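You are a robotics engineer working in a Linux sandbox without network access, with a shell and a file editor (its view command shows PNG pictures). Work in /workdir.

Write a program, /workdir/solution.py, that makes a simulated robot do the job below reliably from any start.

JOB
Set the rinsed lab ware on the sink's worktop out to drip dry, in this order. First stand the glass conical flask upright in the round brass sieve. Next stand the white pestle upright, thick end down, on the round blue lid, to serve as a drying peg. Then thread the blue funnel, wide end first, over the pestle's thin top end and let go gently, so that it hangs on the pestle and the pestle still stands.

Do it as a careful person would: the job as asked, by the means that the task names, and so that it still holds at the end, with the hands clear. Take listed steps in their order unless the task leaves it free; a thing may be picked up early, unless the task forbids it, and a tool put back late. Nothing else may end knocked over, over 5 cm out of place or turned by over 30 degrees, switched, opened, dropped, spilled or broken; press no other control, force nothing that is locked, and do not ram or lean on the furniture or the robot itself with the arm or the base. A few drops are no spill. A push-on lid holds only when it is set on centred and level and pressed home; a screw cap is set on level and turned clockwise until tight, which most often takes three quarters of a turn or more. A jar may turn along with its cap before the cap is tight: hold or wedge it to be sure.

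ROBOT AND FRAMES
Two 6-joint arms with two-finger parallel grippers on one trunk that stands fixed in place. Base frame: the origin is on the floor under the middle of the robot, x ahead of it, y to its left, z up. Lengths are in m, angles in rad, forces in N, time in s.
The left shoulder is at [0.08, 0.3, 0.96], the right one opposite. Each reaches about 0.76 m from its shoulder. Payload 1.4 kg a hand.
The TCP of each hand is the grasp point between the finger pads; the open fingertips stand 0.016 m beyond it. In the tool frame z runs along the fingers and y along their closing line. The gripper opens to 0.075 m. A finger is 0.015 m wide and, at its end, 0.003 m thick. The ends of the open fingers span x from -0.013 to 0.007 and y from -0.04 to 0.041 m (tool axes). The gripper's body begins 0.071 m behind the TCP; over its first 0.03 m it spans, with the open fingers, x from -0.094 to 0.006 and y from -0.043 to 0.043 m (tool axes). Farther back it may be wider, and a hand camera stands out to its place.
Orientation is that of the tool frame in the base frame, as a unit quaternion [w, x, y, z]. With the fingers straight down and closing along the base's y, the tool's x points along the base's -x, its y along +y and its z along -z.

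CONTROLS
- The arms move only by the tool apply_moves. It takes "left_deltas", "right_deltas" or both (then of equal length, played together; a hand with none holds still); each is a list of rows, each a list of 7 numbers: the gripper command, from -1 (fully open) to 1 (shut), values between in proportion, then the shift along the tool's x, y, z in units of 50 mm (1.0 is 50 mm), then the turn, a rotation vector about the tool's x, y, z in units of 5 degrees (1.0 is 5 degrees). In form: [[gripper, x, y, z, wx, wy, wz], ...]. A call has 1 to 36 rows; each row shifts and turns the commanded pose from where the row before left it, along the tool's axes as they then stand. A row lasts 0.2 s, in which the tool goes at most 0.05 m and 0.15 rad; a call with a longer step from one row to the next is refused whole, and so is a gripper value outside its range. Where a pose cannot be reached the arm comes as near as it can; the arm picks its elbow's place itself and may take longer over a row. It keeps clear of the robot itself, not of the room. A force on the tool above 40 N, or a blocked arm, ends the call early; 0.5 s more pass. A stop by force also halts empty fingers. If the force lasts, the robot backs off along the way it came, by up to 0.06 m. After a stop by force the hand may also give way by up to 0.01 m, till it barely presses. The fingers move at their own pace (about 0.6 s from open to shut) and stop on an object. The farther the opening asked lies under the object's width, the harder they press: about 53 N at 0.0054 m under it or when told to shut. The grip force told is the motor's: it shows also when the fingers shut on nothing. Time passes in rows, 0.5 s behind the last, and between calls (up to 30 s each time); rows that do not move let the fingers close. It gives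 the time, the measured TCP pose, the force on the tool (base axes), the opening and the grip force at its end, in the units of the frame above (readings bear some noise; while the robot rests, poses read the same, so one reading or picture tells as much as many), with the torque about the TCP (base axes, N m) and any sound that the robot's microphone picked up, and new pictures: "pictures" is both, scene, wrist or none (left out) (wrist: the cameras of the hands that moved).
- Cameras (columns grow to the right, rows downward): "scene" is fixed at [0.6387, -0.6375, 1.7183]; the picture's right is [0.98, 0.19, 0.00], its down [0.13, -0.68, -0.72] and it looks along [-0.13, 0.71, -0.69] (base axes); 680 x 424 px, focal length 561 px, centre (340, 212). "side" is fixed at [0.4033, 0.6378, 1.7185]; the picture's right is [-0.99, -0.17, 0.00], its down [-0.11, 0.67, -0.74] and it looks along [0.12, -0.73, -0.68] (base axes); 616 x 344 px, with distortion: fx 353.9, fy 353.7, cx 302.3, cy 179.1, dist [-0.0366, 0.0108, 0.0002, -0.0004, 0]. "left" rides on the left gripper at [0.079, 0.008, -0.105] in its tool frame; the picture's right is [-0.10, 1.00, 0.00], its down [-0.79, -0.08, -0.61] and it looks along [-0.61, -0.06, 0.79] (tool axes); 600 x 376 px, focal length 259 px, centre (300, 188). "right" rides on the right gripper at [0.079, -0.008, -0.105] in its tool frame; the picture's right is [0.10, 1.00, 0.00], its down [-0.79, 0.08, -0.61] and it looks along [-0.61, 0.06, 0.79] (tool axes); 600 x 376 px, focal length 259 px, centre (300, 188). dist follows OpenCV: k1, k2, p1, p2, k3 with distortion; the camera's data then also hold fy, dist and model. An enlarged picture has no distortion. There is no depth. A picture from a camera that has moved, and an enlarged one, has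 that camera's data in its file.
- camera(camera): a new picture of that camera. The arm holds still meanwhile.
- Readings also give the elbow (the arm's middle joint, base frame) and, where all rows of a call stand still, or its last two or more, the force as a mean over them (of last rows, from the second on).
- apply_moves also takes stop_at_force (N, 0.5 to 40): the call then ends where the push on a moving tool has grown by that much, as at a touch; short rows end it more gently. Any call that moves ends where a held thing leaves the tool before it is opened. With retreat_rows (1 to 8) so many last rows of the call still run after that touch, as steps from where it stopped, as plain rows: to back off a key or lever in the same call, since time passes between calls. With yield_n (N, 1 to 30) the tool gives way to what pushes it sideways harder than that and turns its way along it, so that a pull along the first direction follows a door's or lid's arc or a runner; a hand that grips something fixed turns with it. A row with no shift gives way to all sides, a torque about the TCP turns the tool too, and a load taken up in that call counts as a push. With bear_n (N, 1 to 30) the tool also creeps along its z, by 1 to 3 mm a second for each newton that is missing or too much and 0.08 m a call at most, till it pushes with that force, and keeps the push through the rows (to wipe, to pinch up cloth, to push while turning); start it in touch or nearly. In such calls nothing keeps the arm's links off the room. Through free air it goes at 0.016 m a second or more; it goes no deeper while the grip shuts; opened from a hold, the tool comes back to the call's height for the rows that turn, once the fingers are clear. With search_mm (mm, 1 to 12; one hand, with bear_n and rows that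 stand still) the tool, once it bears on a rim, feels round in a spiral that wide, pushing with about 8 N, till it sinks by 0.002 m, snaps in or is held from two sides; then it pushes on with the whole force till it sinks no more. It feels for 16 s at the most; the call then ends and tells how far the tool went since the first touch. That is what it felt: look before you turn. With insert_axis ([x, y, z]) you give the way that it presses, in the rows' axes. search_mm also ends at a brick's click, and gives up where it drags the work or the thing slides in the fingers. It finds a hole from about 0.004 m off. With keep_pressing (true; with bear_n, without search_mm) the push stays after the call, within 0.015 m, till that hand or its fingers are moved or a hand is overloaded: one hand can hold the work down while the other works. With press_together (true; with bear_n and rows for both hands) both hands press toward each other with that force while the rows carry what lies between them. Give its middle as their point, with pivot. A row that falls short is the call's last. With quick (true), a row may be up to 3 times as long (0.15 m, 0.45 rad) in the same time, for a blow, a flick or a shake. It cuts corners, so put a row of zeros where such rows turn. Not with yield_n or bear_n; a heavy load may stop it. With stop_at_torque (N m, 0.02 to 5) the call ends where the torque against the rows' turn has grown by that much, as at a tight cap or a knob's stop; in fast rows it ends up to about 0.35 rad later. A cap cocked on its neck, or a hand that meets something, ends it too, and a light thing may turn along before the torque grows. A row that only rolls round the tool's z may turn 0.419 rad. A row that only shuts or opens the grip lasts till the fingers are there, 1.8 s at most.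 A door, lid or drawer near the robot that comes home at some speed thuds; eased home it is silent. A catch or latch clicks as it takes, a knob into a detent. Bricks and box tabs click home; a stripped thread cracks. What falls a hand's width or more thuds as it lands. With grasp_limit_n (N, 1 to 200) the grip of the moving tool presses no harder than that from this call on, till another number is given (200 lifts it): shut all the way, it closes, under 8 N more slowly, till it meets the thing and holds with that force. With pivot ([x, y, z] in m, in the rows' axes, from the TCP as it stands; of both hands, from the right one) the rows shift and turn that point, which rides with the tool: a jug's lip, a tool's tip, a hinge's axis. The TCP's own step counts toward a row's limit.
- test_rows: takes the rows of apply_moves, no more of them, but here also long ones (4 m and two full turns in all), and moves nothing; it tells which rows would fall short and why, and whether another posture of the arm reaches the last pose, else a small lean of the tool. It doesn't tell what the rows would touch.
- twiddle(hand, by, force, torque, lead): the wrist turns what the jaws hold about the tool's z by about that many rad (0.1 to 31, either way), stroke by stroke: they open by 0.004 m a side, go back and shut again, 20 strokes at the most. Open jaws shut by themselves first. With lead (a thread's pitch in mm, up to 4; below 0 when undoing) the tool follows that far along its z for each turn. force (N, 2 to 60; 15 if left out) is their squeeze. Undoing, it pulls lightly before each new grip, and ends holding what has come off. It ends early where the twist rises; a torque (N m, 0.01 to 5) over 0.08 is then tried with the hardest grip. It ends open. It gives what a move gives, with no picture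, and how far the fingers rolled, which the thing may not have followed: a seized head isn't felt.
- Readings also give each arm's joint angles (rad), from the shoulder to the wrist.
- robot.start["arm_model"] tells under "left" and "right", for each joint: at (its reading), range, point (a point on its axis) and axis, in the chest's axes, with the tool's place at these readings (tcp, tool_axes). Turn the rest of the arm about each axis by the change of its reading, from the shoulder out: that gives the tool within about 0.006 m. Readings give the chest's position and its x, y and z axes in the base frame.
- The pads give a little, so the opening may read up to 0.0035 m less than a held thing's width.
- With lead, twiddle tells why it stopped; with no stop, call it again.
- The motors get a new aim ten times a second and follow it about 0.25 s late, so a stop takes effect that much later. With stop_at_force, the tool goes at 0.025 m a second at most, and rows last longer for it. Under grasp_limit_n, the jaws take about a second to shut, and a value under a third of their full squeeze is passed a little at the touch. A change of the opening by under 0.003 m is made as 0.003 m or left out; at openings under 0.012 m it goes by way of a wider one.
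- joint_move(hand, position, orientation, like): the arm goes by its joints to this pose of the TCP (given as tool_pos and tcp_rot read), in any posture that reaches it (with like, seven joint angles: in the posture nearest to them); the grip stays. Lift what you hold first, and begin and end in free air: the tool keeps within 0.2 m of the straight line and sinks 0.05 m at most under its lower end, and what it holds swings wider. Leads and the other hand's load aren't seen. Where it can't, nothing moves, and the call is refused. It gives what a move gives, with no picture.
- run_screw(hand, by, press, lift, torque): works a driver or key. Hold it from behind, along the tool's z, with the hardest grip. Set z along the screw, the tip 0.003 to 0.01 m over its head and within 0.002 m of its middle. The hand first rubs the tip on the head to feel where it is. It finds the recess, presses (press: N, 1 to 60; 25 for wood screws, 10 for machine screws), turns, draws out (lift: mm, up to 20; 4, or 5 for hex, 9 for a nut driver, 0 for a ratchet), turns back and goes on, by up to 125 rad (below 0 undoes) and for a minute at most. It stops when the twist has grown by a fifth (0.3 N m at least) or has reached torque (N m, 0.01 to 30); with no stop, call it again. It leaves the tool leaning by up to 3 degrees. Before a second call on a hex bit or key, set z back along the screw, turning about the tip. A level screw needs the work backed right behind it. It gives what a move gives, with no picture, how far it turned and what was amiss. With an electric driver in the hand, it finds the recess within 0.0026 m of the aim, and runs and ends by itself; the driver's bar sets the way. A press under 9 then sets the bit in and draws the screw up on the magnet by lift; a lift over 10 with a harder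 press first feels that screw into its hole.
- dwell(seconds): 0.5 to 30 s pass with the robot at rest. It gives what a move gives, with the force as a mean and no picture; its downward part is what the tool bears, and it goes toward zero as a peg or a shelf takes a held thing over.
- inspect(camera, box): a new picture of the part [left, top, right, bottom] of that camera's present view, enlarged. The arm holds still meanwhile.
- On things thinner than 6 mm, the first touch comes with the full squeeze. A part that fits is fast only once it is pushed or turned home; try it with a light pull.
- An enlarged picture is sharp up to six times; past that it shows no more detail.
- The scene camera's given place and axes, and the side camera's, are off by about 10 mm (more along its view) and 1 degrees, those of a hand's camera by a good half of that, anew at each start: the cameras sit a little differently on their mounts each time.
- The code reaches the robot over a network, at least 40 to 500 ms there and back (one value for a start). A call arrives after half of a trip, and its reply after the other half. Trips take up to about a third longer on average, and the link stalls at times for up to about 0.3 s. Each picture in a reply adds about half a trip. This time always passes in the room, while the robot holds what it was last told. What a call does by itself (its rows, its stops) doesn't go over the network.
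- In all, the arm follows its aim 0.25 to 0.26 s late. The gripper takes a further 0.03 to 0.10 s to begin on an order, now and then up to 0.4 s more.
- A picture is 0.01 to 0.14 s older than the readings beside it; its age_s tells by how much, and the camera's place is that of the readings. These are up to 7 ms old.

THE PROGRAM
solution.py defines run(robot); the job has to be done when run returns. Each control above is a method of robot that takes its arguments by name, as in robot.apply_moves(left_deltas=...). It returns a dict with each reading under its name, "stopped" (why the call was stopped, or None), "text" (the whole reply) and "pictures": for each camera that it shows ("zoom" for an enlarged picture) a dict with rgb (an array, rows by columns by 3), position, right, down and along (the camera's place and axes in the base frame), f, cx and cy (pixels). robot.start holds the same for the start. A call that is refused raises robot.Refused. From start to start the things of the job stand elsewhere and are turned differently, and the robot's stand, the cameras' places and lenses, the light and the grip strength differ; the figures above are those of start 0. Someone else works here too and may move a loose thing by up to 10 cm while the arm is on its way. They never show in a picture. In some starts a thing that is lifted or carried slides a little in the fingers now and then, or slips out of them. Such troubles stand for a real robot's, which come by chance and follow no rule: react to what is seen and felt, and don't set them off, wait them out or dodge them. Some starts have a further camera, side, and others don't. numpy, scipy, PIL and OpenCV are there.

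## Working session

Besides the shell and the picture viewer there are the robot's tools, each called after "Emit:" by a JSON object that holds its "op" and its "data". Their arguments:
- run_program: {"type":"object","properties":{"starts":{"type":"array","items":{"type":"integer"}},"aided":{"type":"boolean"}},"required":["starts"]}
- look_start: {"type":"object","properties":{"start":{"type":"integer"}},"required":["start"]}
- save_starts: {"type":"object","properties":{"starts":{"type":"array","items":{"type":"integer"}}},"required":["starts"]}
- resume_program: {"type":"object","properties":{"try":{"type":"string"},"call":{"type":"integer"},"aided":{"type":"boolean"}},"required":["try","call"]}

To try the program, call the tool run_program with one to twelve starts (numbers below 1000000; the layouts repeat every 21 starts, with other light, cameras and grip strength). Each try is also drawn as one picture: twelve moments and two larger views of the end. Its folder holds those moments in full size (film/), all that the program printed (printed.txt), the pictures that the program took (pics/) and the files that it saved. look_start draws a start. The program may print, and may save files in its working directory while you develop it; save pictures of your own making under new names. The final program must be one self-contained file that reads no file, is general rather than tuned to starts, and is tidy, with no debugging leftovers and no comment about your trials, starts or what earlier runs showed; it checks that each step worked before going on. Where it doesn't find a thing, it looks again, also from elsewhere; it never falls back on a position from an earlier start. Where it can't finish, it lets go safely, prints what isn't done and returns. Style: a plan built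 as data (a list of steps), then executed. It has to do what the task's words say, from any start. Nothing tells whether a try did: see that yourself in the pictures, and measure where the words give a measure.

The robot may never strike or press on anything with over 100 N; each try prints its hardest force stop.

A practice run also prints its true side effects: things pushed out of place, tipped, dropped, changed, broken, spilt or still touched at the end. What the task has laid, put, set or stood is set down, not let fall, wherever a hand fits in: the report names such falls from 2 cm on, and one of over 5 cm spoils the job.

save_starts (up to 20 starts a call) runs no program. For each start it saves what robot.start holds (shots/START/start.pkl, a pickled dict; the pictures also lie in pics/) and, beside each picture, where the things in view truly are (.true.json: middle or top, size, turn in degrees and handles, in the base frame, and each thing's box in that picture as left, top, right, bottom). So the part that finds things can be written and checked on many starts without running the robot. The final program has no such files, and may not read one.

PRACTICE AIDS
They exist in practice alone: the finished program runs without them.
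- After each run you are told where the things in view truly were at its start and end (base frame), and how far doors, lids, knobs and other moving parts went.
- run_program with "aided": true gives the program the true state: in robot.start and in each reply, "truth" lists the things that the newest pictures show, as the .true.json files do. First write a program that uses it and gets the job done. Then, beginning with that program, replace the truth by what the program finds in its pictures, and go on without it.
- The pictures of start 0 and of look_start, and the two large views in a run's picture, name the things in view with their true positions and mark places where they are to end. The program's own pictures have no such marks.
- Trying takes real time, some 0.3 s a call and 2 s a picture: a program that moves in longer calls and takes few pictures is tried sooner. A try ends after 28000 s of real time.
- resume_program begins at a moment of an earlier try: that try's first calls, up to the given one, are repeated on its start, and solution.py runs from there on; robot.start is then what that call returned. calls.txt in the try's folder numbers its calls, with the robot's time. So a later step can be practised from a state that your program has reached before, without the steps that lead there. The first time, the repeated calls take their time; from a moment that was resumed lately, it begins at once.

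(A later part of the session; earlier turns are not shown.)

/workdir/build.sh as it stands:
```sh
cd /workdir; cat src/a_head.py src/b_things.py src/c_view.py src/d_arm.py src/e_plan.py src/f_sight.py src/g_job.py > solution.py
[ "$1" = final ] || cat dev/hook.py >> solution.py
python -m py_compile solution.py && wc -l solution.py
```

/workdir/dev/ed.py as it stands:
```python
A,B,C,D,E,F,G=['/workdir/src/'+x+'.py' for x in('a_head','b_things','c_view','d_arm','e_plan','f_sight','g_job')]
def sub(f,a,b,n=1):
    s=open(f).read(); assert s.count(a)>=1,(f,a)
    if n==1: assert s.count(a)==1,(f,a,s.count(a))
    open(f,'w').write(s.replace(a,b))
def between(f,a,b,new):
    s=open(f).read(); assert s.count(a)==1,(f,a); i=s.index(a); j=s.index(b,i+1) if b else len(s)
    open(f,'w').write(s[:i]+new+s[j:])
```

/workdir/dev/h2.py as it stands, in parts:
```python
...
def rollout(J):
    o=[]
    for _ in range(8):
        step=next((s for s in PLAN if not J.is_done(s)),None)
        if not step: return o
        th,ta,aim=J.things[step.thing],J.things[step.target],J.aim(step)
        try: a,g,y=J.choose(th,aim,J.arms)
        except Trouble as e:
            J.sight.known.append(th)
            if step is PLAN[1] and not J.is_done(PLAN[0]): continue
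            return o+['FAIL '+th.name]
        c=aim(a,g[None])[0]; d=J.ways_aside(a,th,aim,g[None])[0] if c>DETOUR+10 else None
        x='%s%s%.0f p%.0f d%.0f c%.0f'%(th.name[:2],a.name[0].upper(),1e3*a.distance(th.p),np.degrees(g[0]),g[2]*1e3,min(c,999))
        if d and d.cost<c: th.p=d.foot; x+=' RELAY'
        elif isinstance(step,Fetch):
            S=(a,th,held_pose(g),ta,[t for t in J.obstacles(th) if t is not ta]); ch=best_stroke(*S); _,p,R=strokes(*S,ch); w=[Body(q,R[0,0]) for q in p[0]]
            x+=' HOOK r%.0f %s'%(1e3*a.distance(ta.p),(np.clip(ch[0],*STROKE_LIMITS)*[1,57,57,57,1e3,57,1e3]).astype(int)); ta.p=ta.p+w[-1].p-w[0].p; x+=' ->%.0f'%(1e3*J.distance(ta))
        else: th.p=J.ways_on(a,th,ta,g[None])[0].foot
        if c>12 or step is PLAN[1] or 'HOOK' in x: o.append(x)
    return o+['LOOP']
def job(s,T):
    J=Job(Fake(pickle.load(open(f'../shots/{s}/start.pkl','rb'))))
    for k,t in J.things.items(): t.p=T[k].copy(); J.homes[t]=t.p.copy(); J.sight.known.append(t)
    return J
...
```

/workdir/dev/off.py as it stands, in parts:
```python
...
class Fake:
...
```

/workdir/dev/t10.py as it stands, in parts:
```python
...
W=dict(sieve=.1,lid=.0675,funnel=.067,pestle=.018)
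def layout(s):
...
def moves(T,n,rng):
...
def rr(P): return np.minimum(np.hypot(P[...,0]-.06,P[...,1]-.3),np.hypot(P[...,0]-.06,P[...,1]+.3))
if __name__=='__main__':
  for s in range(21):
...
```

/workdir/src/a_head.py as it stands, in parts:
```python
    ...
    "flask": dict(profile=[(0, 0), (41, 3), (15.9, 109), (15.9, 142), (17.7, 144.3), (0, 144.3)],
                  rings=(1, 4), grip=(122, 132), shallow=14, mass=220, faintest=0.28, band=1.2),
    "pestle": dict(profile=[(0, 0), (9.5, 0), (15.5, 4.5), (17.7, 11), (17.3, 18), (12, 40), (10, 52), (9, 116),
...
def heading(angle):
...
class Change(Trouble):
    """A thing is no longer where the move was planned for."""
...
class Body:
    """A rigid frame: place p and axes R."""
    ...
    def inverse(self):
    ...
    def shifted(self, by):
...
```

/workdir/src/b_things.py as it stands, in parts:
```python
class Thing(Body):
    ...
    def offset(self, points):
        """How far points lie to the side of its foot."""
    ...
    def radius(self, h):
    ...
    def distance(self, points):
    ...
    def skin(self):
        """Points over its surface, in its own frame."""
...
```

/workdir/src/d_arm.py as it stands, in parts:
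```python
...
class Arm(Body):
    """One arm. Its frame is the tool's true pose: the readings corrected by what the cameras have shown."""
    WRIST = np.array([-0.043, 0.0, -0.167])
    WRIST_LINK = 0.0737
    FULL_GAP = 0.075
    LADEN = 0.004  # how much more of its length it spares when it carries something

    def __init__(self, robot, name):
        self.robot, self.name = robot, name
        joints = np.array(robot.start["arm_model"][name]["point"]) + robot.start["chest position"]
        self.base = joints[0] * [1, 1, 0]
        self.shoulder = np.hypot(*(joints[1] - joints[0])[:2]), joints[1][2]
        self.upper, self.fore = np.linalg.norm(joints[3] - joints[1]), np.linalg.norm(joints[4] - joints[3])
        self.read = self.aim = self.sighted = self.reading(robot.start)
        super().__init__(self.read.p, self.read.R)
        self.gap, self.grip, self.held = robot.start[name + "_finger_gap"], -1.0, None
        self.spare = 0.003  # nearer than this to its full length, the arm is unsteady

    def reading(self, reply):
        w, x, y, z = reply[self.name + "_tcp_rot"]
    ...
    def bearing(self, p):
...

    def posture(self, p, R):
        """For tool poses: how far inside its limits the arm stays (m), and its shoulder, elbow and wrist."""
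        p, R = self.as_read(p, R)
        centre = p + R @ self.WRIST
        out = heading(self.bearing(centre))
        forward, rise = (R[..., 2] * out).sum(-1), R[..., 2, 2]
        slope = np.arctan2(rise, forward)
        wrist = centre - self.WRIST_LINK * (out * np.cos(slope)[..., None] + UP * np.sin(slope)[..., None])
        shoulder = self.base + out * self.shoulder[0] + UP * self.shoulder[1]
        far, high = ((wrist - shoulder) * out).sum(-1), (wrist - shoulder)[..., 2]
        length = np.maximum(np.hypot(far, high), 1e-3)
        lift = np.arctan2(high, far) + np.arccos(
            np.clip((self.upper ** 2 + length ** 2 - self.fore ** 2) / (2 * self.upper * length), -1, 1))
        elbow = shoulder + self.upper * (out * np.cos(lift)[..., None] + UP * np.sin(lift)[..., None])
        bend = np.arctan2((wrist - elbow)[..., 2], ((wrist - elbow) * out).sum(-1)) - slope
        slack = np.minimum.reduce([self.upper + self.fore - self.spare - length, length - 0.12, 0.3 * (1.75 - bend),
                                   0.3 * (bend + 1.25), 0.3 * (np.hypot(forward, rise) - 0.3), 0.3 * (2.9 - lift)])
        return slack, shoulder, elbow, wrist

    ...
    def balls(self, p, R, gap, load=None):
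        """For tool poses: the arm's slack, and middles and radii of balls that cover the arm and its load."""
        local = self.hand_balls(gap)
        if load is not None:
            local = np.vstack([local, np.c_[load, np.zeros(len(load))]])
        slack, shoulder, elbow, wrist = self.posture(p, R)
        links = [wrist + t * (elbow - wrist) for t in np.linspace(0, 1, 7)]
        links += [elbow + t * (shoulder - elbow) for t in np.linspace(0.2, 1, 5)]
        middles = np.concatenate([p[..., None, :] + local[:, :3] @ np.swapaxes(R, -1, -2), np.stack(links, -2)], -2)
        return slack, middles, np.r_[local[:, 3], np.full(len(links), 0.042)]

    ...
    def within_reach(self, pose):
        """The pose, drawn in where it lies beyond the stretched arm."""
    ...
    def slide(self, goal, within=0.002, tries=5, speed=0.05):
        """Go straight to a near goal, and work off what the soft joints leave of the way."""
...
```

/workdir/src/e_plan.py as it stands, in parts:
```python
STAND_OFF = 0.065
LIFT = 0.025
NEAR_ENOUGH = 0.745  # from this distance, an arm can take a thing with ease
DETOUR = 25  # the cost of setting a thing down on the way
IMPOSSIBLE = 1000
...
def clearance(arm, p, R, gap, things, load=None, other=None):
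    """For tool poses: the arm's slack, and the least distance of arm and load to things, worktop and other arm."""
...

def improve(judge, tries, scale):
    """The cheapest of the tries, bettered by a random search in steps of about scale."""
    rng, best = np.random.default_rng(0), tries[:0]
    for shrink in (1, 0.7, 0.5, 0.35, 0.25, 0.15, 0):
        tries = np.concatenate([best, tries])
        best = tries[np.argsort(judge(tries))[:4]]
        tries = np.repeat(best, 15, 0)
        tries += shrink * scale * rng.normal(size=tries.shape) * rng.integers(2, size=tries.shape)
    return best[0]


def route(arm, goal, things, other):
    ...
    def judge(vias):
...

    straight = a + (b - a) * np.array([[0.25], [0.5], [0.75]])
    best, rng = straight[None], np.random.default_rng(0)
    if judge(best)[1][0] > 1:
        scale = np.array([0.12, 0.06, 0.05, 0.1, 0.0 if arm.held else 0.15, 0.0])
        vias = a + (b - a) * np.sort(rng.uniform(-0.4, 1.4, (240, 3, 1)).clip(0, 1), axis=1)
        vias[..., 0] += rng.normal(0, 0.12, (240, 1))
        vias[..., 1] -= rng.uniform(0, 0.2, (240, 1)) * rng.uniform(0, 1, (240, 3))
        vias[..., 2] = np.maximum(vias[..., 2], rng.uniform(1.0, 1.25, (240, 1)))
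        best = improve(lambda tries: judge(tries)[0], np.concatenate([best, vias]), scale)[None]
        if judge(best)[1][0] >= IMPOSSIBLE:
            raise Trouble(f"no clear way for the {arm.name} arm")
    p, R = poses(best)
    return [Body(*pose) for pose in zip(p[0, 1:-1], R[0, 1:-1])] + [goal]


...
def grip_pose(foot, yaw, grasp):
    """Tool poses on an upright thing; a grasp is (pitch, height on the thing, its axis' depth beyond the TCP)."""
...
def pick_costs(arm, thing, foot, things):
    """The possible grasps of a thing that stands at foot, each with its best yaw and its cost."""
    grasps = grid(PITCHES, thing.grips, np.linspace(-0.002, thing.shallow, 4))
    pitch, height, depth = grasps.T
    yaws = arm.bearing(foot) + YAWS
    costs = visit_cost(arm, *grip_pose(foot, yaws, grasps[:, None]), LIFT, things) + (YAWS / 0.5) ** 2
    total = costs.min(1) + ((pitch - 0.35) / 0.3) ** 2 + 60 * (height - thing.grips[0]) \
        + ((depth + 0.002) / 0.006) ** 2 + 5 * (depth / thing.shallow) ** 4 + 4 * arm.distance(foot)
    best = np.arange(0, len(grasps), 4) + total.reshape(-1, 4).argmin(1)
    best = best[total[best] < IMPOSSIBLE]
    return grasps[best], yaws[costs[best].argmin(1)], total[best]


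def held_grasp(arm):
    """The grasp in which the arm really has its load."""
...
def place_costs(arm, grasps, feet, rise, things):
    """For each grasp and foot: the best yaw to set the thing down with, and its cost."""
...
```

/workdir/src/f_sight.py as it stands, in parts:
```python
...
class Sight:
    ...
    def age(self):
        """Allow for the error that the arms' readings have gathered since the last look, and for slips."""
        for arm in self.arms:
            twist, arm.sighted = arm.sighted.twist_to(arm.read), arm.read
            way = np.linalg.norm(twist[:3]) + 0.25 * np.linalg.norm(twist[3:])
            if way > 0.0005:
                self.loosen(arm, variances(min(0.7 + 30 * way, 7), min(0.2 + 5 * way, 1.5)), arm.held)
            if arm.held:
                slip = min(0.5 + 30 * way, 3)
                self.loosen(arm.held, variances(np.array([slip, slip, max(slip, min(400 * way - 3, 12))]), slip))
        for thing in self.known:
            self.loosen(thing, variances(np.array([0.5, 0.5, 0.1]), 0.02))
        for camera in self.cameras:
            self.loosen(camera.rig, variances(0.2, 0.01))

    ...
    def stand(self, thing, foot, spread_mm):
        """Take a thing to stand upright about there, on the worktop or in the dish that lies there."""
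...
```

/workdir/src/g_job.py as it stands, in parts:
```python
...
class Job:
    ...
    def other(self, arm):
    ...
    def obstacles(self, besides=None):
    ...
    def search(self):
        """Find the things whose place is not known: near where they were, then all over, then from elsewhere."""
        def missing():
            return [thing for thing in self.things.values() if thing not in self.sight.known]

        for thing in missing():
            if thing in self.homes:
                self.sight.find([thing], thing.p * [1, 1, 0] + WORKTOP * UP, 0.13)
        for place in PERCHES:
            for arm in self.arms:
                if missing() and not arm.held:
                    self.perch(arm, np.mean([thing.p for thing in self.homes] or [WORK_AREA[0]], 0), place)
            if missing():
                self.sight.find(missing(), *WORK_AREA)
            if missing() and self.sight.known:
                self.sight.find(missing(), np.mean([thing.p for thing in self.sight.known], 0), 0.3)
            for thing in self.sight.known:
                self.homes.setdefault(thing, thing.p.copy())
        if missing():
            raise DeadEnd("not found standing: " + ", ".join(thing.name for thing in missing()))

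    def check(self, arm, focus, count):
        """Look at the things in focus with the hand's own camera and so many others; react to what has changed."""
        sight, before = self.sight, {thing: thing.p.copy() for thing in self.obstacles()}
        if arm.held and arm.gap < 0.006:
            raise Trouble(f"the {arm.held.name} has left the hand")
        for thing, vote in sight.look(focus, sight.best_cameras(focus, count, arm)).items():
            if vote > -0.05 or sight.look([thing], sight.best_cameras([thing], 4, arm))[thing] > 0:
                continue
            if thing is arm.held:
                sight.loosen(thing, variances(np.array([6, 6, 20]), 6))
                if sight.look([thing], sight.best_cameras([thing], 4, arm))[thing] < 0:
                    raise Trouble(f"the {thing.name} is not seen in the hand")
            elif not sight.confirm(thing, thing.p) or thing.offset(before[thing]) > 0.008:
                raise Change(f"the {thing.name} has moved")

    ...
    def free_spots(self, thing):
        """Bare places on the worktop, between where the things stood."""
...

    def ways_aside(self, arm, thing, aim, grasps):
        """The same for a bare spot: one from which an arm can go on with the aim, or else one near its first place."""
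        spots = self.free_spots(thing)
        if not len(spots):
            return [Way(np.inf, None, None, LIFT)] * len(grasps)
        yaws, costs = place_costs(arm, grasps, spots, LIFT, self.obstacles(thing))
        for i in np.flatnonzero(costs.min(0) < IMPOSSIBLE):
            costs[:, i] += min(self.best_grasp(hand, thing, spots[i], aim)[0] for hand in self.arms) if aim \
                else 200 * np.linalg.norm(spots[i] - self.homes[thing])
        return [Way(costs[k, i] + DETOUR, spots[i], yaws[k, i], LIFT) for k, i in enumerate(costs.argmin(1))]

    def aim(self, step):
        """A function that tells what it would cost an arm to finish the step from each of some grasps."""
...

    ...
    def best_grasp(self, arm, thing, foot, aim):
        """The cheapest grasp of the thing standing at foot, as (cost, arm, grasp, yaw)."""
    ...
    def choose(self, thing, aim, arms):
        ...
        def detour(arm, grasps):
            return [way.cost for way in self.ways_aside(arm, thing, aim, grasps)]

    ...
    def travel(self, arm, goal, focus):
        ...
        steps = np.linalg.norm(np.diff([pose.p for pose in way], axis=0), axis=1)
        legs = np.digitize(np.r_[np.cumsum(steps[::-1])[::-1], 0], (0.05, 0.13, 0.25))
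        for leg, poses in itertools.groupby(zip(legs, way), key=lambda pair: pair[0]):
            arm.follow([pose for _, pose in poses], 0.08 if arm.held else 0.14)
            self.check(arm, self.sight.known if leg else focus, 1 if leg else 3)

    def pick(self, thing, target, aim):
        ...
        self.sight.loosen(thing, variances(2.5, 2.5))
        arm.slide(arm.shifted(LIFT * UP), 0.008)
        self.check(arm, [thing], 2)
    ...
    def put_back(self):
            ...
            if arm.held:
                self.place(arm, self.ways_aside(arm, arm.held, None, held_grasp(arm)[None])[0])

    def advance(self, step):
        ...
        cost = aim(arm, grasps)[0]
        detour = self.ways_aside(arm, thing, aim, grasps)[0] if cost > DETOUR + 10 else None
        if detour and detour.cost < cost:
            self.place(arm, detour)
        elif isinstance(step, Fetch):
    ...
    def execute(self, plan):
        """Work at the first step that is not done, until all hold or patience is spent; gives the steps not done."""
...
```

```bash
cd /workdir/dev; cp -r ../src ../dev/src_024; cat t10.py | head -30; cat > h3.py <<'E'
# kinematic rollout of the whole Job with perfect sight: heights carried, distance to the bottle
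from t10 import *
from multiprocessing import Pool
def bottle(T):
    d=T['sieve']-T['funnel']; a=np.arctan2(d[1],d[0])
    return T['sieve']+(np.array([0,-.545,0]) if T['sieve'][0]>.66 else np.array([.39,-.39,0]))
def sim(arg):
    s,p=arg; T=layout(s); b=bottle(T)
    J=Job(Fake(pickle.load(open(f'../shots/{s}/start.pkl','rb'))))
    for k,t in J.things.items(): t.p=T[k].copy(); J.homes[t]=t.p.copy(); J.sight.known.append(t)
    J.sight.find=lambda *a:None; J.search()
    if p is not None: J.things['flask'].p=p.copy()
    R=dict(b=9,o=[],h={},c=9); t0=time.time()
    def follow(a,poses,speed,lead=None):
        for q in poses:
            q=a.within_reach(q); before=a.inverse(); a.put(q); a.read=a.aim=Body(q.p,q.R)
            if a.held: a.held.put(a@before@a.held); R['h'][a.held.name]=max(R['h'].get(a.held.name,0),a.held.p[2]-WORKTOP)
            load=(a.inverse()@a.held).place(a.held.skin()) if a.held else None
            _,m,r=a.balls(a.p,a.R,a.gap,load); d=np.hypot(np.hypot(*(m-b)[:,:2].T).clip(.05)-.05,(m[:,2]-1.18).clip(0))-r
            R['b']=min(R['b'],d.min())
    Arm.follow=follow
    def set_gap(a,g): a.gap=g or 2*min(J.things.values(),key=lambda t:np.linalg.norm(t.at(.11)-a.p)+9*bool(t.room)).radius(a.p[2]-WORKTOP); a.grip=1 if g==0 else 1-2*g/.075
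    Arm.set_gap=set_gap
    J.sight.calibrate=lambda c:None; J.check=lambda *a:None
    def confirm(t,f): J.sight.known.append(t); R['o'].append('HOOK'); return True
    J.sight.confirm=confirm
    def find(things,c,r): J.sight.known.extend(things)
    J.sight.find=find
    pl=J.place
    def place(a,w,u=None,*k):
        if not u: R['o'].append('aside '+a.held.name[:2])
        t=a.held; pl(a,w,u,*k); t.put(Body(w.foot))
    J.place=place
    import io,contextlib; f=io.StringIO()
    with contextlib.redirect_stdout(f): todo=J.execute(PLAN)
    return s,None if p is None else np.round(p[:2],2).tolist(),int(R['b']*1e3),{k[:2]:int(v*1e3) for k,v in R['h'].items()},R['o'],set(f.getvalue().split('\n'))-{''},len(todo),int(time.time()-t0)
if __name__=='__main__':
    rng=np.random.default_rng(1); jobs=[]; mode=sys.argv[2]
    for s in eval(sys.argv[1]):
        if mode=='0': jobs.append((s,None)); continue
        T=layout(s); P=moves(T,400,rng); P=P[np.linalg.norm(P-bottle(T),axis=1)>.115]
        if mode=='far': P=P[rr(P)>.785]
        if mode=='near': P=P[np.argsort(np.linalg.norm(P-bottle(T),axis=1))][::12]
        jobs+=[(s,p) for p in P[:int(sys.argv[3])]]
    with Pool(4) as pool: res=pool.map(sim,jobs,1)
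    for r in res:
        if '-v' in sys.argv or r[2]<25 or r[5] or r[6]: print(*r)
    print(len(res),'bottle<0:',sum(r[2]<0 for r in res),'<25:',sum(r[2]<25 for r in res),'failed',sum(r[6]>0 for r in res),'time',np.mean([r[7] for r in res]))
    for k in('fl','pe','fu'): print(k,np.percentile([r[3].get(k,0) for r in res],[0,50,90,100]))
E
nproc; export OMP_NUM_THREADS=1 OPENBLAS_NUM_THREADS=1; time python h3.py 'range(21)' 0 -v
```

```text
from off import *
rng=np.random.default_rng(0); allr=[]
W=dict(sieve=.1,lid=.0675,funnel=.067,pestle=.018)
def layout(s):
    T={}
    for f in glob.glob(f'../shots/{s}/pics/*.true.json'):
        d=json.load(open(f)); T.update(feet_of(d if isinstance(d,list) else d['things']))
    return T
def moves(T,n,rng):
    P=T['flask']+heading(rng.uniform(0,7,n))*rng.uniform(.05,.1,(n,1))
    ok=np.all([np.linalg.norm((P-T[k])[:,:2],axis=1)>w+.042+.01 for k,w in W.items()],0)
    return P[ok]
def rr(P): return np.minimum(np.hypot(P[...,0]-.06,P[...,1]-.3),np.hypot(P[...,0]-.06,P[...,1]+.3))
if __name__=='__main__':
  for s in range(21):
    T=layout(s); r=rr(moves(T,3000,rng)); allr.append(r[:1000]); f=T['funnel']
    print(s,'%.2f'%(r>.785).mean(),'fu L%.0f R%.0f'%(1e3*np.hypot(f[0]-.06,f[1]-.3),1e3*np.hypot(f[0]-.06,f[1]+.3)),end=' | ')
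  r=np.concatenate(allr); print(); print([(x,round((r>x).mean(),3)) for x in(.785,.8,.815,.83,.845,.86)])
2
0 None 160 {'fl': 78, 'pe': 50, 'fu': 151} [] set() 0 6
1 None 204 {'fl': 79, 'pe': 63, 'fu': 153} [] set() 0 6
2 None 108 {'fl': 94, 'pe': 60, 'fu': 160} [] set() 0 7
3 None 168 {'fl': 92, 'pe': 46, 'fu': 151} [] set() 0 6
4 None 100 {'fl': 93, 'pe': 57, 'fu': 149} ['aside fl'] set() 0 18
5 None 150 {'fl': 88, 'pe': 72, 'fu': 156} [] set() 0 6
6 None 103 {'fl': 89, 'pe': 49, 'fu': 168} [] set() 0 7
7 None 173 {'fl': 82, 'pe': 46, 'fu': 155} [] set() 0 6
8 None 154 {'fl': 79, 'pe': 49, 'fu': 152} [] set() 0 6
9 None 106 {'fl': 79, 'pe': 44, 'fu': 162} ['aside fl'] set() 0 32
10 None 141 {'fl': 88, 'pe': 37, 'fu': 157} [] set() 0 5
11 None 130 {'fl': 79, 'pe': 39, 'fu': 153} [] set() 0 5
12 None 45 {'fl': 79, 'pe': 54, 'fu': 153} ['aside fl'] set() 0 35
13 None 102 {'fl': 86, 'pe': 68, 'fu': 151} [] set() 0 7
14 None 137 {'fl': 79, 'pe': 68, 'fu': 153} [] set() 0 7
15 None 104 {'fl': 86, 'pe': 44, 'fu': 153} [] set() 0 5
16 None 195 {'fl': 79, 'pe': 46, 'fu': 153} [] set() 0 5
17 None 171 {'fl': 89, 'pe': 73, 'fu': 158} [] set() 0 7
18 None 106 {'fl': 78, 'pe': 36, 'fu': 153} [] set() 0 6
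19 None 118 {'fl': 88, 'pe': 42, 'fu': 154} [] set() 0 4
20 None 197 {'fl': 79, 'pe': 44, 'fu': 148} [] set() 0 4
21 bottle<0: 0 <25: 0 failed 0 time 9.047619047619047
fl [78. 82. 92. 94.]
pe [36. 49. 68. 73.]
fu [148. 153. 160. 168.]
real	0m56.575s
user	1m41.402s
sys	0m3.814s
```

```bash
cd /workdir/dev; sed -i 's/Pool(4)/Pool(2)/' h3.py; export OMP_NUM_THREADS=1 OPENBLAS_NUM_THREADS=1; time python h3.py '[2,4,6,9,10,12,13,17,19,20]' near 2; time python h3.py '[4,9,12,17,10,19]' far 3
```

```text
2 [0.7, -0.06] 22 {'fl': 78, 'pe': 60, 'fu': 160} [] set() 0 3
4 [0.74, -0.31] 16 {'fl': 98, 'pe': 57, 'fu': 149} ['aside fl'] set() 0 8
4 [0.77, -0.3] 15 {'fl': 98, 'pe': 57, 'fu': 149} ['aside fl'] set() 0 8
10 [0.83, 0.12] 2 {'fu': 198, 'fl': 80, 'pe': 37} ['HOOK', 'aside fu'] set() 0 9
10 [0.84, 0.13] 0 {'fu': 195, 'fl': 83, 'pe': 37} ['HOOK', 'aside fu'] set() 0 9
20 bottle<0: 0 <25: 5 failed 0 time 7.1
fl [78.  84.5 93.5 98. ]
pe [37.  51.5 68.5 73. ]
fu [148.  159.  200.9 228. ]
4 [0.84, -0.17] -16 {'fu': 195, 'fl': 125, 'pe': 57} ['HOOK', 'aside fu'] set() 0 12
4 [0.84, -0.18] -13 {'fu': 186, 'fl': 124, 'pe': 57} ['HOOK', 'aside fu'] set() 0 12
4 [0.85, -0.23] -20 {'fu': 192, 'fl': 98, 'pe': 57} ['HOOK', 'aside fu', 'aside fl'] set() 0 14
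9 [0.88, -0.14] -15 {'fu': 247, 'fl': 79, 'pe': 44} ['HOOK', 'HOOK', 'aside fu', 'HOOK', 'aside fu', 'aside fl'] {'the fingers fall short of the flask'} 0 36
12 [0.88, -0.24] -17 {'fu': 231, 'fl': 79, 'pe': 54} ['HOOK', 'aside fu', 'aside fl'] set() 0 28
12 [0.87, -0.16] -14 {'fu': 198, 'fl': 79, 'pe': 54} ['HOOK', 'aside fu', 'HOOK', 'aside fu', 'aside fl'] {'the fingers fall short of the flask'} 0 44
17 [0.85, -0.26] 20 {'fu': 212, 'fl': 86, 'pe': 73} ['HOOK', 'aside fu'] set() 0 10
17 [0.84, -0.19] 7 {'fu': 215, 'fl': 82, 'pe': 73} ['HOOK', 'aside fu'] set() 0 9
10 [0.92, 0.22] 0 {'fu': 217, 'fl': 79, 'pe': 37} ['HOOK', 'aside fu', 'HOOK', 'aside fu'] {'the fingers fall short of the flask'} 0 22
19 [0.82, -0.04] 0 {'fu': 204, 'fl': 92, 'pe': 42} ['HOOK', 'aside fu'] set() 0 6
19 [0.84, 0.04] 41 {'fu': 209, 'fl': 87} ['HOOK', 'aside fu'] {'the fingers fall short of the pestle'} 2 133
18 bottle<0: 6 <25: 10 failed 1 time 23.833333333333332
fl [ 79.   82.5 105.8 125. ]
pe [ 0. 49. 73. 73.]
fu [186.  210.5 226.8 247. ]
real	1m17.464s
user	2m26.148s
sys	0m3.454s

real	4m41.954s
user	7m8.015s
sys	0m6.659s
```

```bash
cd /workdir; diff -rq src dev/src_024; ls dev/src_024; grep -n "clearance(\|unease(" src/*.py; head -c 300 solution.py
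```

```text
a_head.py
b_things.py
c_view.py
d_arm.py
e_plan.py
f_sight.py
g_job.py
src/e_plan.py:18:def clearance(arm, p, R, gap, things, load=None, other=None):
src/e_plan.py:31:def unease(slack, room):
src/e_plan.py:61:        slack, room = clearance(arm, p, R, arm.gap, things, load, other)
src/e_plan.py:64:        worry = unease(slack + 0.002, room)
src/e_plan.py:100:    slack, room = clearance(arm, np.array(places), np.array(axes), arm.FULL_GAP, things)
src/e_plan.py:101:    return unease(slack.min(0) - spare, room.min(0))
src/e_plan.py:170:    slack, room = clearance(arm, p, R, 0.015, things, load)
src/e_plan.py:171:    snag = clearance(arm, at_thing, R, 0.015, [thing], load[hook.skin()[:, 2] > 0.04])[1]
src/e_plan.py:173:    cost = unease(slack[:, 2:-2].min(1) - arm.LADEN, np.hstack([room, snag + 0.002, *passing]).min(1)) \

import numpy as np
from scipy.spatial.transform import Rotation
CALLS=[('apply_moves', {'left_deltas': [[1.0, 0, 0, 0, 0, 0, 0]]}), ('apply_moves', {'left_deltas': [[1.0, -0.06129353279094252, -0.0024015833115753615, -0.013605758688428615, 0.002295377561246357, -0.03929504142810938, 0.0005785129217
```

```bash
cd /workdir/dev; python - <<'E'
from ed import *
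sub(D,'''    LADEN = 0.004  # how much more of its length it spares when it carries something
''','''    LADEN = 0.004  # how much more of its length it spares when it carries something
    COMPASS = heading(np.arange(24) * np.pi / 12)
''')
sub(D,'''        self.spare = 0.003  # nearer than this to its full length, the arm is unsteady
''','''        self.spare = 0.003  # nearer than this to its full length, the arm is unsteady
        self.ground = self.COMPASS @ self.base + 0.2  # how far its working ground extends each way
''')
sub(D,'''    def posture(self, p, R):
''','''    def take_in(self, p):
        """Widen its working ground to a little beyond a place."""
        self.ground = np.maximum(self.ground, self.COMPASS @ (p + 0.06 * heading(self.bearing(p))))

    def posture(self, p, R):
''')
between(E,'def clearance(','def improve(','''def clearance(arm, p, R, gap, things, load=None, other=None, skim=1.0):
    """For tool poses: the arm's slack, the room round arm and load, and how far they stray off the working ground.

    The room is the least distance to things, worktop and other arm; that to worktop and dishes counts skim times.
    """
    slack, middles, radii = arm.balls(p, R, gap, load)
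    hand, girth = middles[..., :-arm.LINK_BALLS, :], radii[:-arm.LINK_BALLS]
    room = skim * ((hand[..., 2] - girth).min(-1) - WORKTOP + 0.004)
    for thing in things:
        room = np.minimum(room, (skim if thing.room else 1) * (thing.distance(middles) - radii).min(-1))
    if other:
        _, theirs, _ = other.balls(other.p, other.R, other.gap)
        apart = np.linalg.norm(middles[..., ::5, None, :] - theirs[::6], axis=-1)
        room = np.minimum(room, apart.min((-1, -2)) - 0.09)
    stray = ((hand[..., ::3, :] @ arm.COMPASS.T + girth[::3, None]).max(-2) - arm.ground).max(-1)
    return slack, room, stray


def unease(slack, room, stray):
    """The cost of being near the arm's limits, near an obstacle, or out where anything may stand."""
    lack = np.maximum(-0.014 - slack, 0.003 - room)
    return (np.maximum(0.015 - slack, 0) / 0.01) ** 2 + (np.minimum(slack, 0) / 0.0015) ** 2 \\
        + (np.maximum(0.028 - room, 0) / 0.008) ** 2 + (np.maximum(stray - 0.08, 0) / 0.012) ** 2 \\
        + IMPOSSIBLE * (lack > 0) * (1 + 100 * lack)


''')
sub(D,'''    COMPASS =''','''    LINK_BALLS = 12
    COMPASS =''')
sub(D,'''        links = [wrist + t * (elbow - wrist) for t in np.linspace(0, 1, 7)]
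        links += [elbow + t * (shoulder - elbow) for t in np.linspace(0.2, 1, 5)]
''','''        links = [elbow + abs(t) * ((wrist if t < 0 else shoulder) - elbow) for t in np.linspace(-1, 1, self.LINK_BALLS)]
''')
sub(E,'''        slack, room = clearance(arm, p, R, arm.gap, things, load, other)
''','''        slack, room, stray = clearance(arm, p, R, arm.gap, things, load, other, SKIM if arm.held else 1)
''')
sub(E,'''        worry = unease(slack + 0.002, room)
        height = 5 * (p[:, 1:, 2] - WORKTOP) if arm.held else 0
        return (steps * (1 + height + worry[:, 1:])).sum(1) + 0.02 * worry.max(1), worry.max(1)
''','''        worry = unease(slack + 0.002, room, stray)
        height = (p[:, 1:] + R[:, 1:] @ load.mean(0))[..., 2] - WORKTOP if arm.held else np.zeros_like(steps)
        cost = (steps * (1 + 10 * height + worry[:, 1:])).sum(1) + 0.02 * worry.max(1) + 6 * height.max(1)
        return cost, worry.max(1)
''')
sub(E,'''        vias[..., 2] = np.maximum(vias[..., 2], rng.uniform(1.0, 1.25, (240, 1)))
        best = improve(lambda tries: judge(tries)[0], np.concatenate([best, vias]), scale)[None]
''','''        vias[..., 2] = np.maximum(vias[..., 2], 1.0 + 0.25 * rng.uniform(0, 1, (240, 1)) ** (2 if arm.held else 1))
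        best = np.concatenate([best, vias])
        for shrink in (1, 0.3) if arm.held else (1,):
            best = improve(lambda tries: judge(tries)[0], best, shrink * scale)[None]
''')
sub(E,'''LIFT = 0.025
''','''LIFT = 0.025
SKIM = 1.8  # a load passes so many times nearer over worktop and dishes than past other things
''')
sub(E,'''    slack, room = clearance(arm, np.array(places), np.array(axes), arm.FULL_GAP, things)
    return unease(slack.min(0) - spare, room.min(0))
''','''    slack, room, stray = clearance(arm, np.array(places), np.array(axes), arm.FULL_GAP, things)
    return unease(slack.min(0) - spare, room.min(0), stray.max(0))
''')
sub(E,'''    slack, room = clearance(arm, p, R, 0.015, things, load)
''','''    slack, room, stray = clearance(arm, p, R, 0.015, things, load)
''')
sub(E,'''    cost = unease(slack[:, 2:-2].min(1) - arm.LADEN, np.hstack([room, snag + 0.002, *passing]).min(1)) \\
''','''    room = np.hstack([room, snag + 0.002, *passing])
    cost = unease(slack[:, 2:-2].min(1) - arm.LADEN, room.min(1), stray.max(1)) \\
''')
sub(G,'''                self.homes.setdefault(thing, thing.p.copy())
''','''                self.homes.setdefault(thing, thing.p.copy())
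                for arm in self.arms:
                    arm.take_in(thing.p)
''')
s=open('h3.py').read()
s=s.replace("    if p is not None: J.things['flask'].p=p.copy()\n","    if p is not None: J.things['flask'].p=p.copy()\n")
open('h3.py','w').write(s)
E
export OMP_NUM_THREADS=1 OPENBLAS_NUM_THREADS=1; time python h3.py 'range(21)' 0 -v
```

```text
0 None 160 {'fl': 66, 'pe': 29, 'fu': 146} [] set() 0 4
1 None 204 {'fl': 66, 'pe': 29, 'fu': 143} [] set() 0 4
2 None 107 {'fl': 65, 'pe': 40, 'fu': 145} [] set() 0 4
3 None 168 {'fl': 66, 'pe': 27, 'fu': 143} [] set() 0 3
4 None 100 {'fl': 66, 'pe': 34, 'fu': 146} ['aside fl'] set() 0 12
5 None 150 {'fl': 66, 'pe': 47, 'fu': 145} [] set() 0 4
6 None 103 {'fl': 66, 'pe': 40, 'fu': 146} [] set() 0 4
7 None 173 {'fl': 65, 'pe': 27, 'fu': 145} [] set() 0 4
8 None 154 {'fl': 65, 'pe': 33, 'fu': 146} [] set() 0 4
9 None 106 {'fl': 66, 'pe': 27, 'fu': 146} ['aside fl'] set() 0 20
10 None 141 {'fl': 66, 'pe': 28, 'fu': 146} [] set() 0 3
11 None 130 {'fl': 66, 'pe': 28, 'fu': 148} [] set() 0 3
12 None 45 {'fl': 66, 'pe': 42, 'fu': 146} ['aside fl'] set() 0 29
13 None 102 {'fl': 66, 'pe': 27, 'fu': 146} [] set() 0 4
14 None 137 {'fl': 65, 'pe': 38, 'fu': 146} [] set() 0 4
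15 None 104 {'fl': 66, 'pe': 27, 'fu': 146} [] set() 0 3
16 None 195 {'fl': 66, 'pe': 27, 'fu': 146} [] set() 0 3
17 None 171 {'fl': 66, 'pe': 41, 'fu': 142} [] set() 0 4
18 None 106 {'fl': 65, 'pe': 28, 'fu': 143} [] set() 0 3
19 None 118 {'fl': 66, 'pe': 28, 'fu': 146} [] set() 0 3
20 None 197 {'fl': 66, 'pe': 31, 'fu': 146} [] set() 0 4
21 bottle<0: 0 <25: 0 failed 0 time 6.0
fl [65. 66. 66. 66.]
pe [27. 29. 41. 47.]
fu [142. 146. 146. 148.]
real	1m10.712s
user	2m8.979s
sys	0m8.090s
```

```bash
cd /workdir/dev; export OMP_NUM_THREADS=1 OPENBLAS_NUM_THREADS=1; time python h3.py '[4,9,12,17,10,19]' far 3 -v
```

```text
4 [0.84, -0.17] 71 {'fu': 208, 'fl': 66, 'pe': 34} ['HOOK', 'aside fu'] set() 0 18
4 [0.84, -0.18] 65 {'fu': 191, 'fl': 66, 'pe': 34} ['HOOK', 'aside fu'] set() 0 14
4 [0.85, -0.23] 32 {'fu': 184, 'fl': 69, 'pe': 34} ['HOOK', 'aside fu'] set() 0 15
9 [0.86, -0.13] 92 {'fu': 192, 'fl': 66, 'pe': 27} ['HOOK', 'aside fu', 'aside fl'] set() 0 33
9 [0.88, -0.14] 22 {'fu': 197, 'fl': 66, 'pe': 27} ['HOOK', 'HOOK', 'HOOK', 'aside fu', 'aside fl'] set() 0 37
9 [0.86, -0.09] 106 {'fu': 199, 'fl': 66, 'pe': 27} ['HOOK', 'aside fu', 'aside fl'] set() 0 34
12 [0.89, -0.19] 45 {'fu': 222, 'fl': 66, 'pe': 42} ['HOOK', 'aside fu'] set() 0 32
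12 [0.88, -0.24] 18 {'fu': 206, 'fl': 66, 'pe': 42} ['HOOK', 'HOOK', 'aside fu', 'aside fl'] set() 0 41
12 [0.87, -0.16] 46 {'fu': 198, 'fl': 66, 'pe': 42} ['HOOK', 'aside fu', 'HOOK', 'aside fu', 'aside fl'] {'the fingers fall short of the flask'} 0 67
17 [0.85, -0.26] 83 {'fu': 193, 'fl': 66, 'pe': 41} ['HOOK', 'aside fu'] set() 0 15
17 [0.86, -0.19] 114 {'fu': 190, 'fl': 66, 'pe': 41} ['HOOK', 'aside fu'] set() 0 25
17 [0.84, -0.19] 124 {'fu': 186, 'fl': 66, 'pe': 41} ['HOOK', 'aside fu'] set() 0 17
10 [0.92, 0.22] 13 {'fu': 234, 'fl': 66, 'pe': 28} ['HOOK', 'aside fu', 'HOOK', 'HOOK', 'aside fu'] {'the fingers fall short of the flask'} 0 38
10 [0.9, 0.23] 141 {'fu': 207, 'fl': 65, 'pe': 28} ['HOOK', 'aside fu'] set() 0 16
10 [0.9, 0.27] 137 {'fu': 199, 'fl': 66, 'pe': 28} ['HOOK', 'aside fu'] set() 0 15
19 [0.82, -0.04] 9 {'fu': 209, 'fl': 66, 'pe': 28} ['HOOK', 'aside fu'] set() 0 10
19 [0.88, 0.03] 61 {'fu': 225, 'fl': 66, 'pe': 28} ['HOOK', 'aside fu'] set() 0 21
19 [0.84, 0.04] 58 {'fu': 209, 'fl': 67} ['HOOK', 'aside fu'] {'the fingers fall short of the pestle'} 2 198
18 bottle<0: 0 <25: 4 failed 1 time 35.888888888888886
fl [65.  66.  66.3 69. ]
pe [ 0. 31. 42. 42.]
fu [184.  199.  222.9 234. ]
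real	6m56.651s
user	10m13.753s
sys	0m27.591s
```

```bash
cd /workdir/dev; export OMP_NUM_THREADS=1 OPENBLAS_NUM_THREADS=1; cat > t23.py <<'E'
import h3
from h3 import *
c=Job.choose; n=[0]
def choose(s,t,aim,arms):
    r=c(s,t,aim,arms); a,g,y=r
    p,R=grip_pose(t.p,y,g)
    print(t.name,a.name,a.distance(t.p),g*[57,1e3,1e3],np.degrees(y-a.bearing(t.p)),'slack',a.posture(p,R)[0],{k[:2]:x.p[:2] for k,x in s.things.items()},file=sys.stderr)
    n[0]+=1
    if n[0]>7:
        for a in s.arms:
            G,Y,C=pick_costs(a,t,t.p,s.obstacles(t))
            if len(G): C2=np.array(aim(a,G)); print(np.c_[G*[57,1e3,1e3],np.degrees(Y-a.bearing(t.p)),C,C2][np.argsort(C+C2)[:5]],file=sys.stderr)
        sys.exit()
    return r
Job.choose=choose
sim((19,np.array([.84,.04,.91])))
E
timeout 300 python t23.py; python -c "
from t10 import *
print(layout(19))"
```

```text
{'flask': array([0.784, 0.025, 0.91 ]), 'sieve': array([0.57 , 0.193, 0.91 ]), 'pestle': array([ 0.777, -0.129,  0.91 ]), 'lid': array([ 0.573, -0.03 ,  0.91 ]), 'funnel': array([ 0.671, -0.226,  0.91 ])}funnel right 0.6153162149476786 [ 40.788 100.      2.   ] 0.0 slack 0.01100032661474648 {'si': array([0.57 , 0.193]), 'fu': array([ 0.671, -0.226]), 'li': array([ 0.573, -0.03 ]), 'fl': array([0.84, 0.04]), 'pe': array([ 0.777, -0.129])}
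funnel right 0.6153162149476786 [ 40.788 100.      2.   ] 0.0 slack 0.01100032661474648 {'si': array([0.57 , 0.193]), 'fu': array([ 0.671, -0.226]), 'li': array([ 0.573, -0.03 ]), 'fl': array([0.84, 0.04]), 'pe': array([ 0.777, -0.129])}
flask left 0.6916834429420389 [ 13.928 122.     -2.   ] 0.0 slack 0.031302142671667144 {'si': array([0.57 , 0.193]), 'fu': array([ 0.65 , -0.175]), 'li': array([ 0.573, -0.03 ]), 'fl': array([0.722, 0.101]), 'pe': array([ 0.777, -0.129])}
flask left 0.6916834429420389 [ 13.928 122.     -2.   ] 0.0 slack 0.031302142671667144 {'si': array([0.57 , 0.193]), 'fu': array([ 0.65 , -0.175]), 'li': array([ 0.573, -0.03 ]), 'fl': array([0.722, 0.101]), 'pe': array([ 0.777, -0.129])}
pestle right 0.7370119469859359 [  3.979 108.     10.   ] -32.0 slack -0.0043964478501650195 {'si': array([0.57 , 0.193]), 'fu': array([ 0.65 , -0.175]), 'li': array([ 0.573, -0.03 ]), 'fl': array([0.57 , 0.193]), 'pe': array([ 0.777, -0.129])}
pestle right 0.7370119469859359 [  3.979 108.     10.   ] -32.0 slack -0.0043964478501651305 {'si': array([0.57 , 0.193]), 'fu': array([ 0.65 , -0.175]), 'li': array([ 0.573, -0.03 ]), 'fl': array([0.57 , 0.193]), 'pe': array([ 0.777, -0.129])}
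pestle right 0.7370119469859359 [  3.979 108.     10.   ] -32.0 slack -0.0043964478501651305 {'si': array([0.57 , 0.193]), 'fu': array([ 0.65 , -0.175]), 'li': array([ 0.573, -0.03 ]), 'fl': array([0.57 , 0.193]), 'pe': array([ 0.777, -0.129])}
pestle right 0.7370119469859359 [  3.979 108.     10.   ] -32.0 slack -0.0043964478501651305 {'si': array([0.57 , 0.193]), 'fu': array([ 0.65 , -0.175]), 'li': array([ 0.573, -0.03 ]), 'fl': array([0.57 , 0.193]), 'pe': array([ 0.777, -0.129])}
[[  3.979 108.     10.    -32.     79.385   1.   ]]
```

```bash
cd /workdir; python - <<'E'
import glob,re,numpy as np
seen=set(); tot=set()
for d in sorted(glob.glob('runs/0[12]*')):
    try: L=open(d+'/out.txt').read().split('\n')
    except Exception: continue
    s=int(d.split('start')[1]); tot.add(s); mv={}
    for l in L:
        m=re.match(r'\s*(\d+)\s+TRUE MOVE (\w+) \[(.*?)\] tilt (\d+) to \[(.*?)\] hands \[(\d+), (\d+)\]',l)
        if m and min(int(m[6]),int(m[7]))>150 and int(m[4])<5:
            v=np.array(m[3].split(),float); e=mv.setdefault(m[2],[int(m[1]),np.zeros(3),min(int(m[6]),int(m[7]))]); e[1]+=v
    for k,(n,v,h) in mv.items():
        if np.linalg.norm(v)>20 and (s,k) not in seen: seen.add((s,k)); print(d[5:],k,'call',n,np.round(v[:2]),int(np.linalg.norm(v)),'hand',h)
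print(len(tot))
E
```

```text
011_start12 flask call 37 [53. 25.] 58 hand 193
011_start5 flask call 41 [83.  8.] 83 hand 155
013_start50 flask call 38 [-21.  48.] 52 hand 214
025_start42 flask call 32 [ 34. -66.] 74 hand 216
025_start48 flask call 32 [-37. -46.] 59 hand 214
025_start51 flask call 32 [51. 64.] 81 hand 214
025_start52 funnel call 26 [42. 42.] 59 hand 349
55
```

```bash
cd /workdir; grep -H "has moved" runs/0[12]*/printed.txt | sed 's#runs/##; s#/printed.txt:the##; s/ has moved//' | tr '\n' ';'; echo; grep -H "TRUE MOVE" runs/02[45]*/out.txt runs/01[36]*/out.txt | grep -v " flask " | sed -E 's#runs/##; s#/out.txt:##; s/ +/ /g; s/TRUE MOVE//' | awk '{print}' | grep -vE "funnel \[ ?-?[0-9]\.?[0-9]? ?-?[0-9]\.?[0-9]? " | cut -c1-110 | head -30
```

```text
011_start12 flask;011_start19 flask;011_start3 flask;011_start5 flask;013_start12 flask;013_start50 flask;024_start66 flask;024_start68 flask;024_start74 flask;025_start42 flask;025_start45 pestle;025_start48 flask;025_start51 flask;025_start52 funnel;
025_start45 75  pestle [-11. -86. -46.] tilt 95 to [ 720. -163. 924.] hands [195, 537]
013_start40 59  sieve [-3. 3. 0.] tilt 1 to [567. 196. 937.] hands [275, 522]
016_start64158  lid [3. 2. 0.] tilt 0 to [518. 23. 916.] hands [376, 95]
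016_start64160  lid [-3. -2. 0.] tilt 0 to [515. 21. 916.] hands [377, 95]
```

```bash
cd /workdir/dev; python - <<'E'
from ed import *
sub(A,'grip=(122, 132)','grip=(116, 124, 132)')
sub(E,'60 * (height - thing.grips[0])','(height - thing.grips[0]) / 0.012')
sub(G,'''        legs = np.digitize(np.r_[np.cumsum(steps[::-1])[::-1], 0], (0.05, 0.13, 0.25))
        for leg, poses in itertools.groupby(zip(legs, way), key=lambda pair: pair[0]):
            arm.follow([pose for _, pose in poses], 0.08 if arm.held else 0.14)
            self.check(arm, self.sight.known if leg else focus, 1 if leg else 3)
''','''        legs = np.digitize(np.r_[np.cumsum(steps[::-1])[::-1], 0], (0.05, 0.12, 0.19, 0.3))
        hold = arm.held and held_grasp(arm)[1]
        for leg, poses in itertools.groupby(zip(legs, way), key=lambda pair: pair[0]):
            arm.follow([pose for _, pose in poses], 0.07 if arm.held else 0.14)
            self.check(arm, self.sight.known if leg else focus, 1 if leg else 3)
            if arm.held and leg and held_grasp(arm)[1] > hold + 0.009:
                raise Change(f"the {arm.held.name} has slid in the fingers")
''')
between(G,'    def ways_aside(','    def aim(','''    def ways_aside(self, arm, thing, grasps, aim=None, near=None):
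        """The same for a bare spot: one from which an arm can go on with the aim, or else one near a given place."""
        spots = self.free_spots(thing)
        if not len(spots):
            return [Way(np.inf, None, None, LIFT)] * len(grasps)
        yaws, costs = place_costs(arm, grasps, spots, LIFT, self.obstacles(thing))
        for i in np.flatnonzero(costs.min(0) < IMPOSSIBLE):
            costs[:, i] += min(self.best_grasp(hand, thing, spots[i], aim)[0] for hand in self.arms) if aim \\
                else 500 * np.linalg.norm((spots[i] - near)[:2])
        return [Way(costs[k, i] + DETOUR, spots[i], yaws[k, i], LIFT) for k, i in enumerate(costs.argmin(1))]

''')
sub(G,'self.ways_aside(arm, thing, aim, grasps)]','self.ways_aside(arm, thing, grasps, aim)]')
sub(G,'self.ways_aside(arm, thing, aim, grasps)[0]','self.ways_aside(arm, thing, grasps, aim)[0]')
sub(G,'self.ways_aside(arm, arm.held, None, held_grasp(arm)[None])[0]','self.ways_aside(arm, arm.held, held_grasp(arm)[None], near=self.homes[arm.held])[0]')
sub(G,'''        if detour and detour.cost < cost:
''','''        if grasps[0, 1] > thing.height - 0.004 and target.offset(thing.p) > target.width + thing.width:
            print(f"the {thing.name} hangs by its very top: taking it anew")
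            self.place(arm, self.ways_aside(arm, thing, grasps, near=thing.p)[0])
        elif detour and detour.cost < cost:
''')
sub(G,'''            if arm.held:
                arm.follow([arm.shifted(0.02 * UP)], 0.04)
            elif arm.grip''','''            if arm.held:
                skin = arm.held.place(arm.held.skin())
                if min(skin[:, 2].min() - WORKTOP, *(thing.distance(skin).min() for thing in self.obstacles())) < 0.012:
                    arm.follow([arm.shifted(0.02 * UP)], 0.04)
            elif arm.grip''')
sub(G,"arm.slide(arm.shifted(LIFT * UP), 0.008)","arm.slide(arm.shifted(LIFT * UP), 0.012, 3, 0.035)")
s=open('h2.py').read().replace('J.ways_aside(a,th,aim,g[None])','J.ways_aside(a,th,g[None],aim)'); open('h2.py','w').write(s)
s=open('h3.py').read()
s=s.replace("s,p=arg;","s,p,*nm=arg; nm=nm[0] if nm else 'flask';").replace("J.things['flask'].p=p.copy()","J.things[nm].p=p.copy()").replace("return s,None if p is None else np.round(p[:2],2).tolist()","return s,None if p is None else (nm,np.round(p[:2],3).tolist())")
s=s.replace("        T=layout(s); P=moves","""        if mode in W:
            T=layout(s); WW=dict(W,flask=.042); P=T[mode]+heading(rng.uniform(0,7,200))*rng.uniform(.05,.1,(200,1))
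            n=heading(np.array(-np.pi/4 if T['sieve'][0]>.66 else 0.)); edge=min(T[k]@n-w for k,w in WW.items())
            ok=np.all([np.linalg.norm((P-T[k])[:,:2],axis=1)>w+W[mode]+.01 for k,w in WW.items() if k!=mode],0)&(P@n-W[mode]>edge-.02)
            jobs+=[(s,p,mode) for p in P[ok][:int(sys.argv[3])]]; continue
        T=layout(s); P=moves""")
s=s.replace("    import io,contextlib;","    global PATIENCE\n    import off; off.PATIENCE=12\n    import io,contextlib;")
open('h3.py','w').write(s)
E
export OMP_NUM_THREADS=1 OPENBLAS_NUM_THREADS=1; (time timeout 550 python h3.py 'range(21)' pestle 2) 2>&1 | tail -30
```

```text
3 ('pestle', [0.82, -0.054]) 259 {'fl': 66} [] {'the pestle cannot be taken to where it is needed'} 2 2
5 ('pestle', [0.891, -0.109]) 219 {'fl': 66} [] {'the pestle cannot be taken to where it is needed'} 2 2
9 ('pestle', [0.733, -0.277]) 22 {'fl': 66, 'pe': 27, 'fu': 146} ['aside fl'] set() 0 32
11 ('pestle', [0.802, -0.097]) 88 {'fl': 65} [] {'the fingers fall short of the pestle'} 2 122
19 ('pestle', [0.847, -0.112]) 196 {'fl': 66} [] {'the pestle cannot be taken to where it is needed'} 2 2
19 ('pestle', [0.834, -0.097]) 196 {'fl': 66} [] {'the pestle cannot be taken to where it is needed'} 2 2
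42 bottle<0: 0 <25: 1 failed 5 time 10.785714285714286
fl [65. 66. 66. 66.]
pe [ 0. 27. 40. 49.]
fu [  0. 146. 146. 148.]

real	3m59.108s
user	7m29.605s
sys	0m18.567s
```

```bash
cd /workdir/dev; export OMP_NUM_THREADS=1 OPENBLAS_NUM_THREADS=1; (time timeout 560 python h3.py 'range(21)' funnel 2) 2>&1 | tail -16
```

```text
5 ('funnel', [0.671, -0.15]) 219 {'fl': 66} [] {'the pestle cannot be taken to where it is needed'} 2 2
42 bottle<0: 0 <25: 0 failed 1 time 6.976190476190476
fl [65. 66. 66. 66.]
pe [ 0.  28.  38.9 46. ]
fu [  0. 146. 146. 148.]

real	2m39.822s
user	4m54.492s
sys	0m16.678s
```

```bash
cd /workdir/dev; export OMP_NUM_THREADS=1 OPENBLAS_NUM_THREADS=1; (time timeout 560 python h3.py 'range(21)' sieve 2) 2>&1 | tail -16
```

```text
42 bottle<0: 0 <25: 0 failed 0 time 9.547619047619047
fl [65. 66. 66. 67.]
pe [27. 28. 41. 47.]
fu [142. 146. 146. 148.]

real	3m32.881s
user	6m31.098s
sys	0m22.687s
```

```bash
cd /workdir/dev; export OMP_NUM_THREADS=1 OPENBLAS_NUM_THREADS=1; (time timeout 560 python h3.py 'range(21)' lid 1) 2>&1 | tail -16
```

```text
21 bottle<0: 0 <25: 0 failed 0 time 6.571428571428571
fl [65. 66. 66. 66.]
pe [27. 28. 39. 47.]
fu [143. 146. 146. 147.]

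real	1m15.946s
user	2m17.624s
sys	0m8.762s
```

```bash
cd /workdir; sh build.sh; echo "NOSIDE=1" >> solution.py; awk 'length>120{print FILENAME": "FNR": "length}' src/*.py
```

```text
1437 solution.py
```

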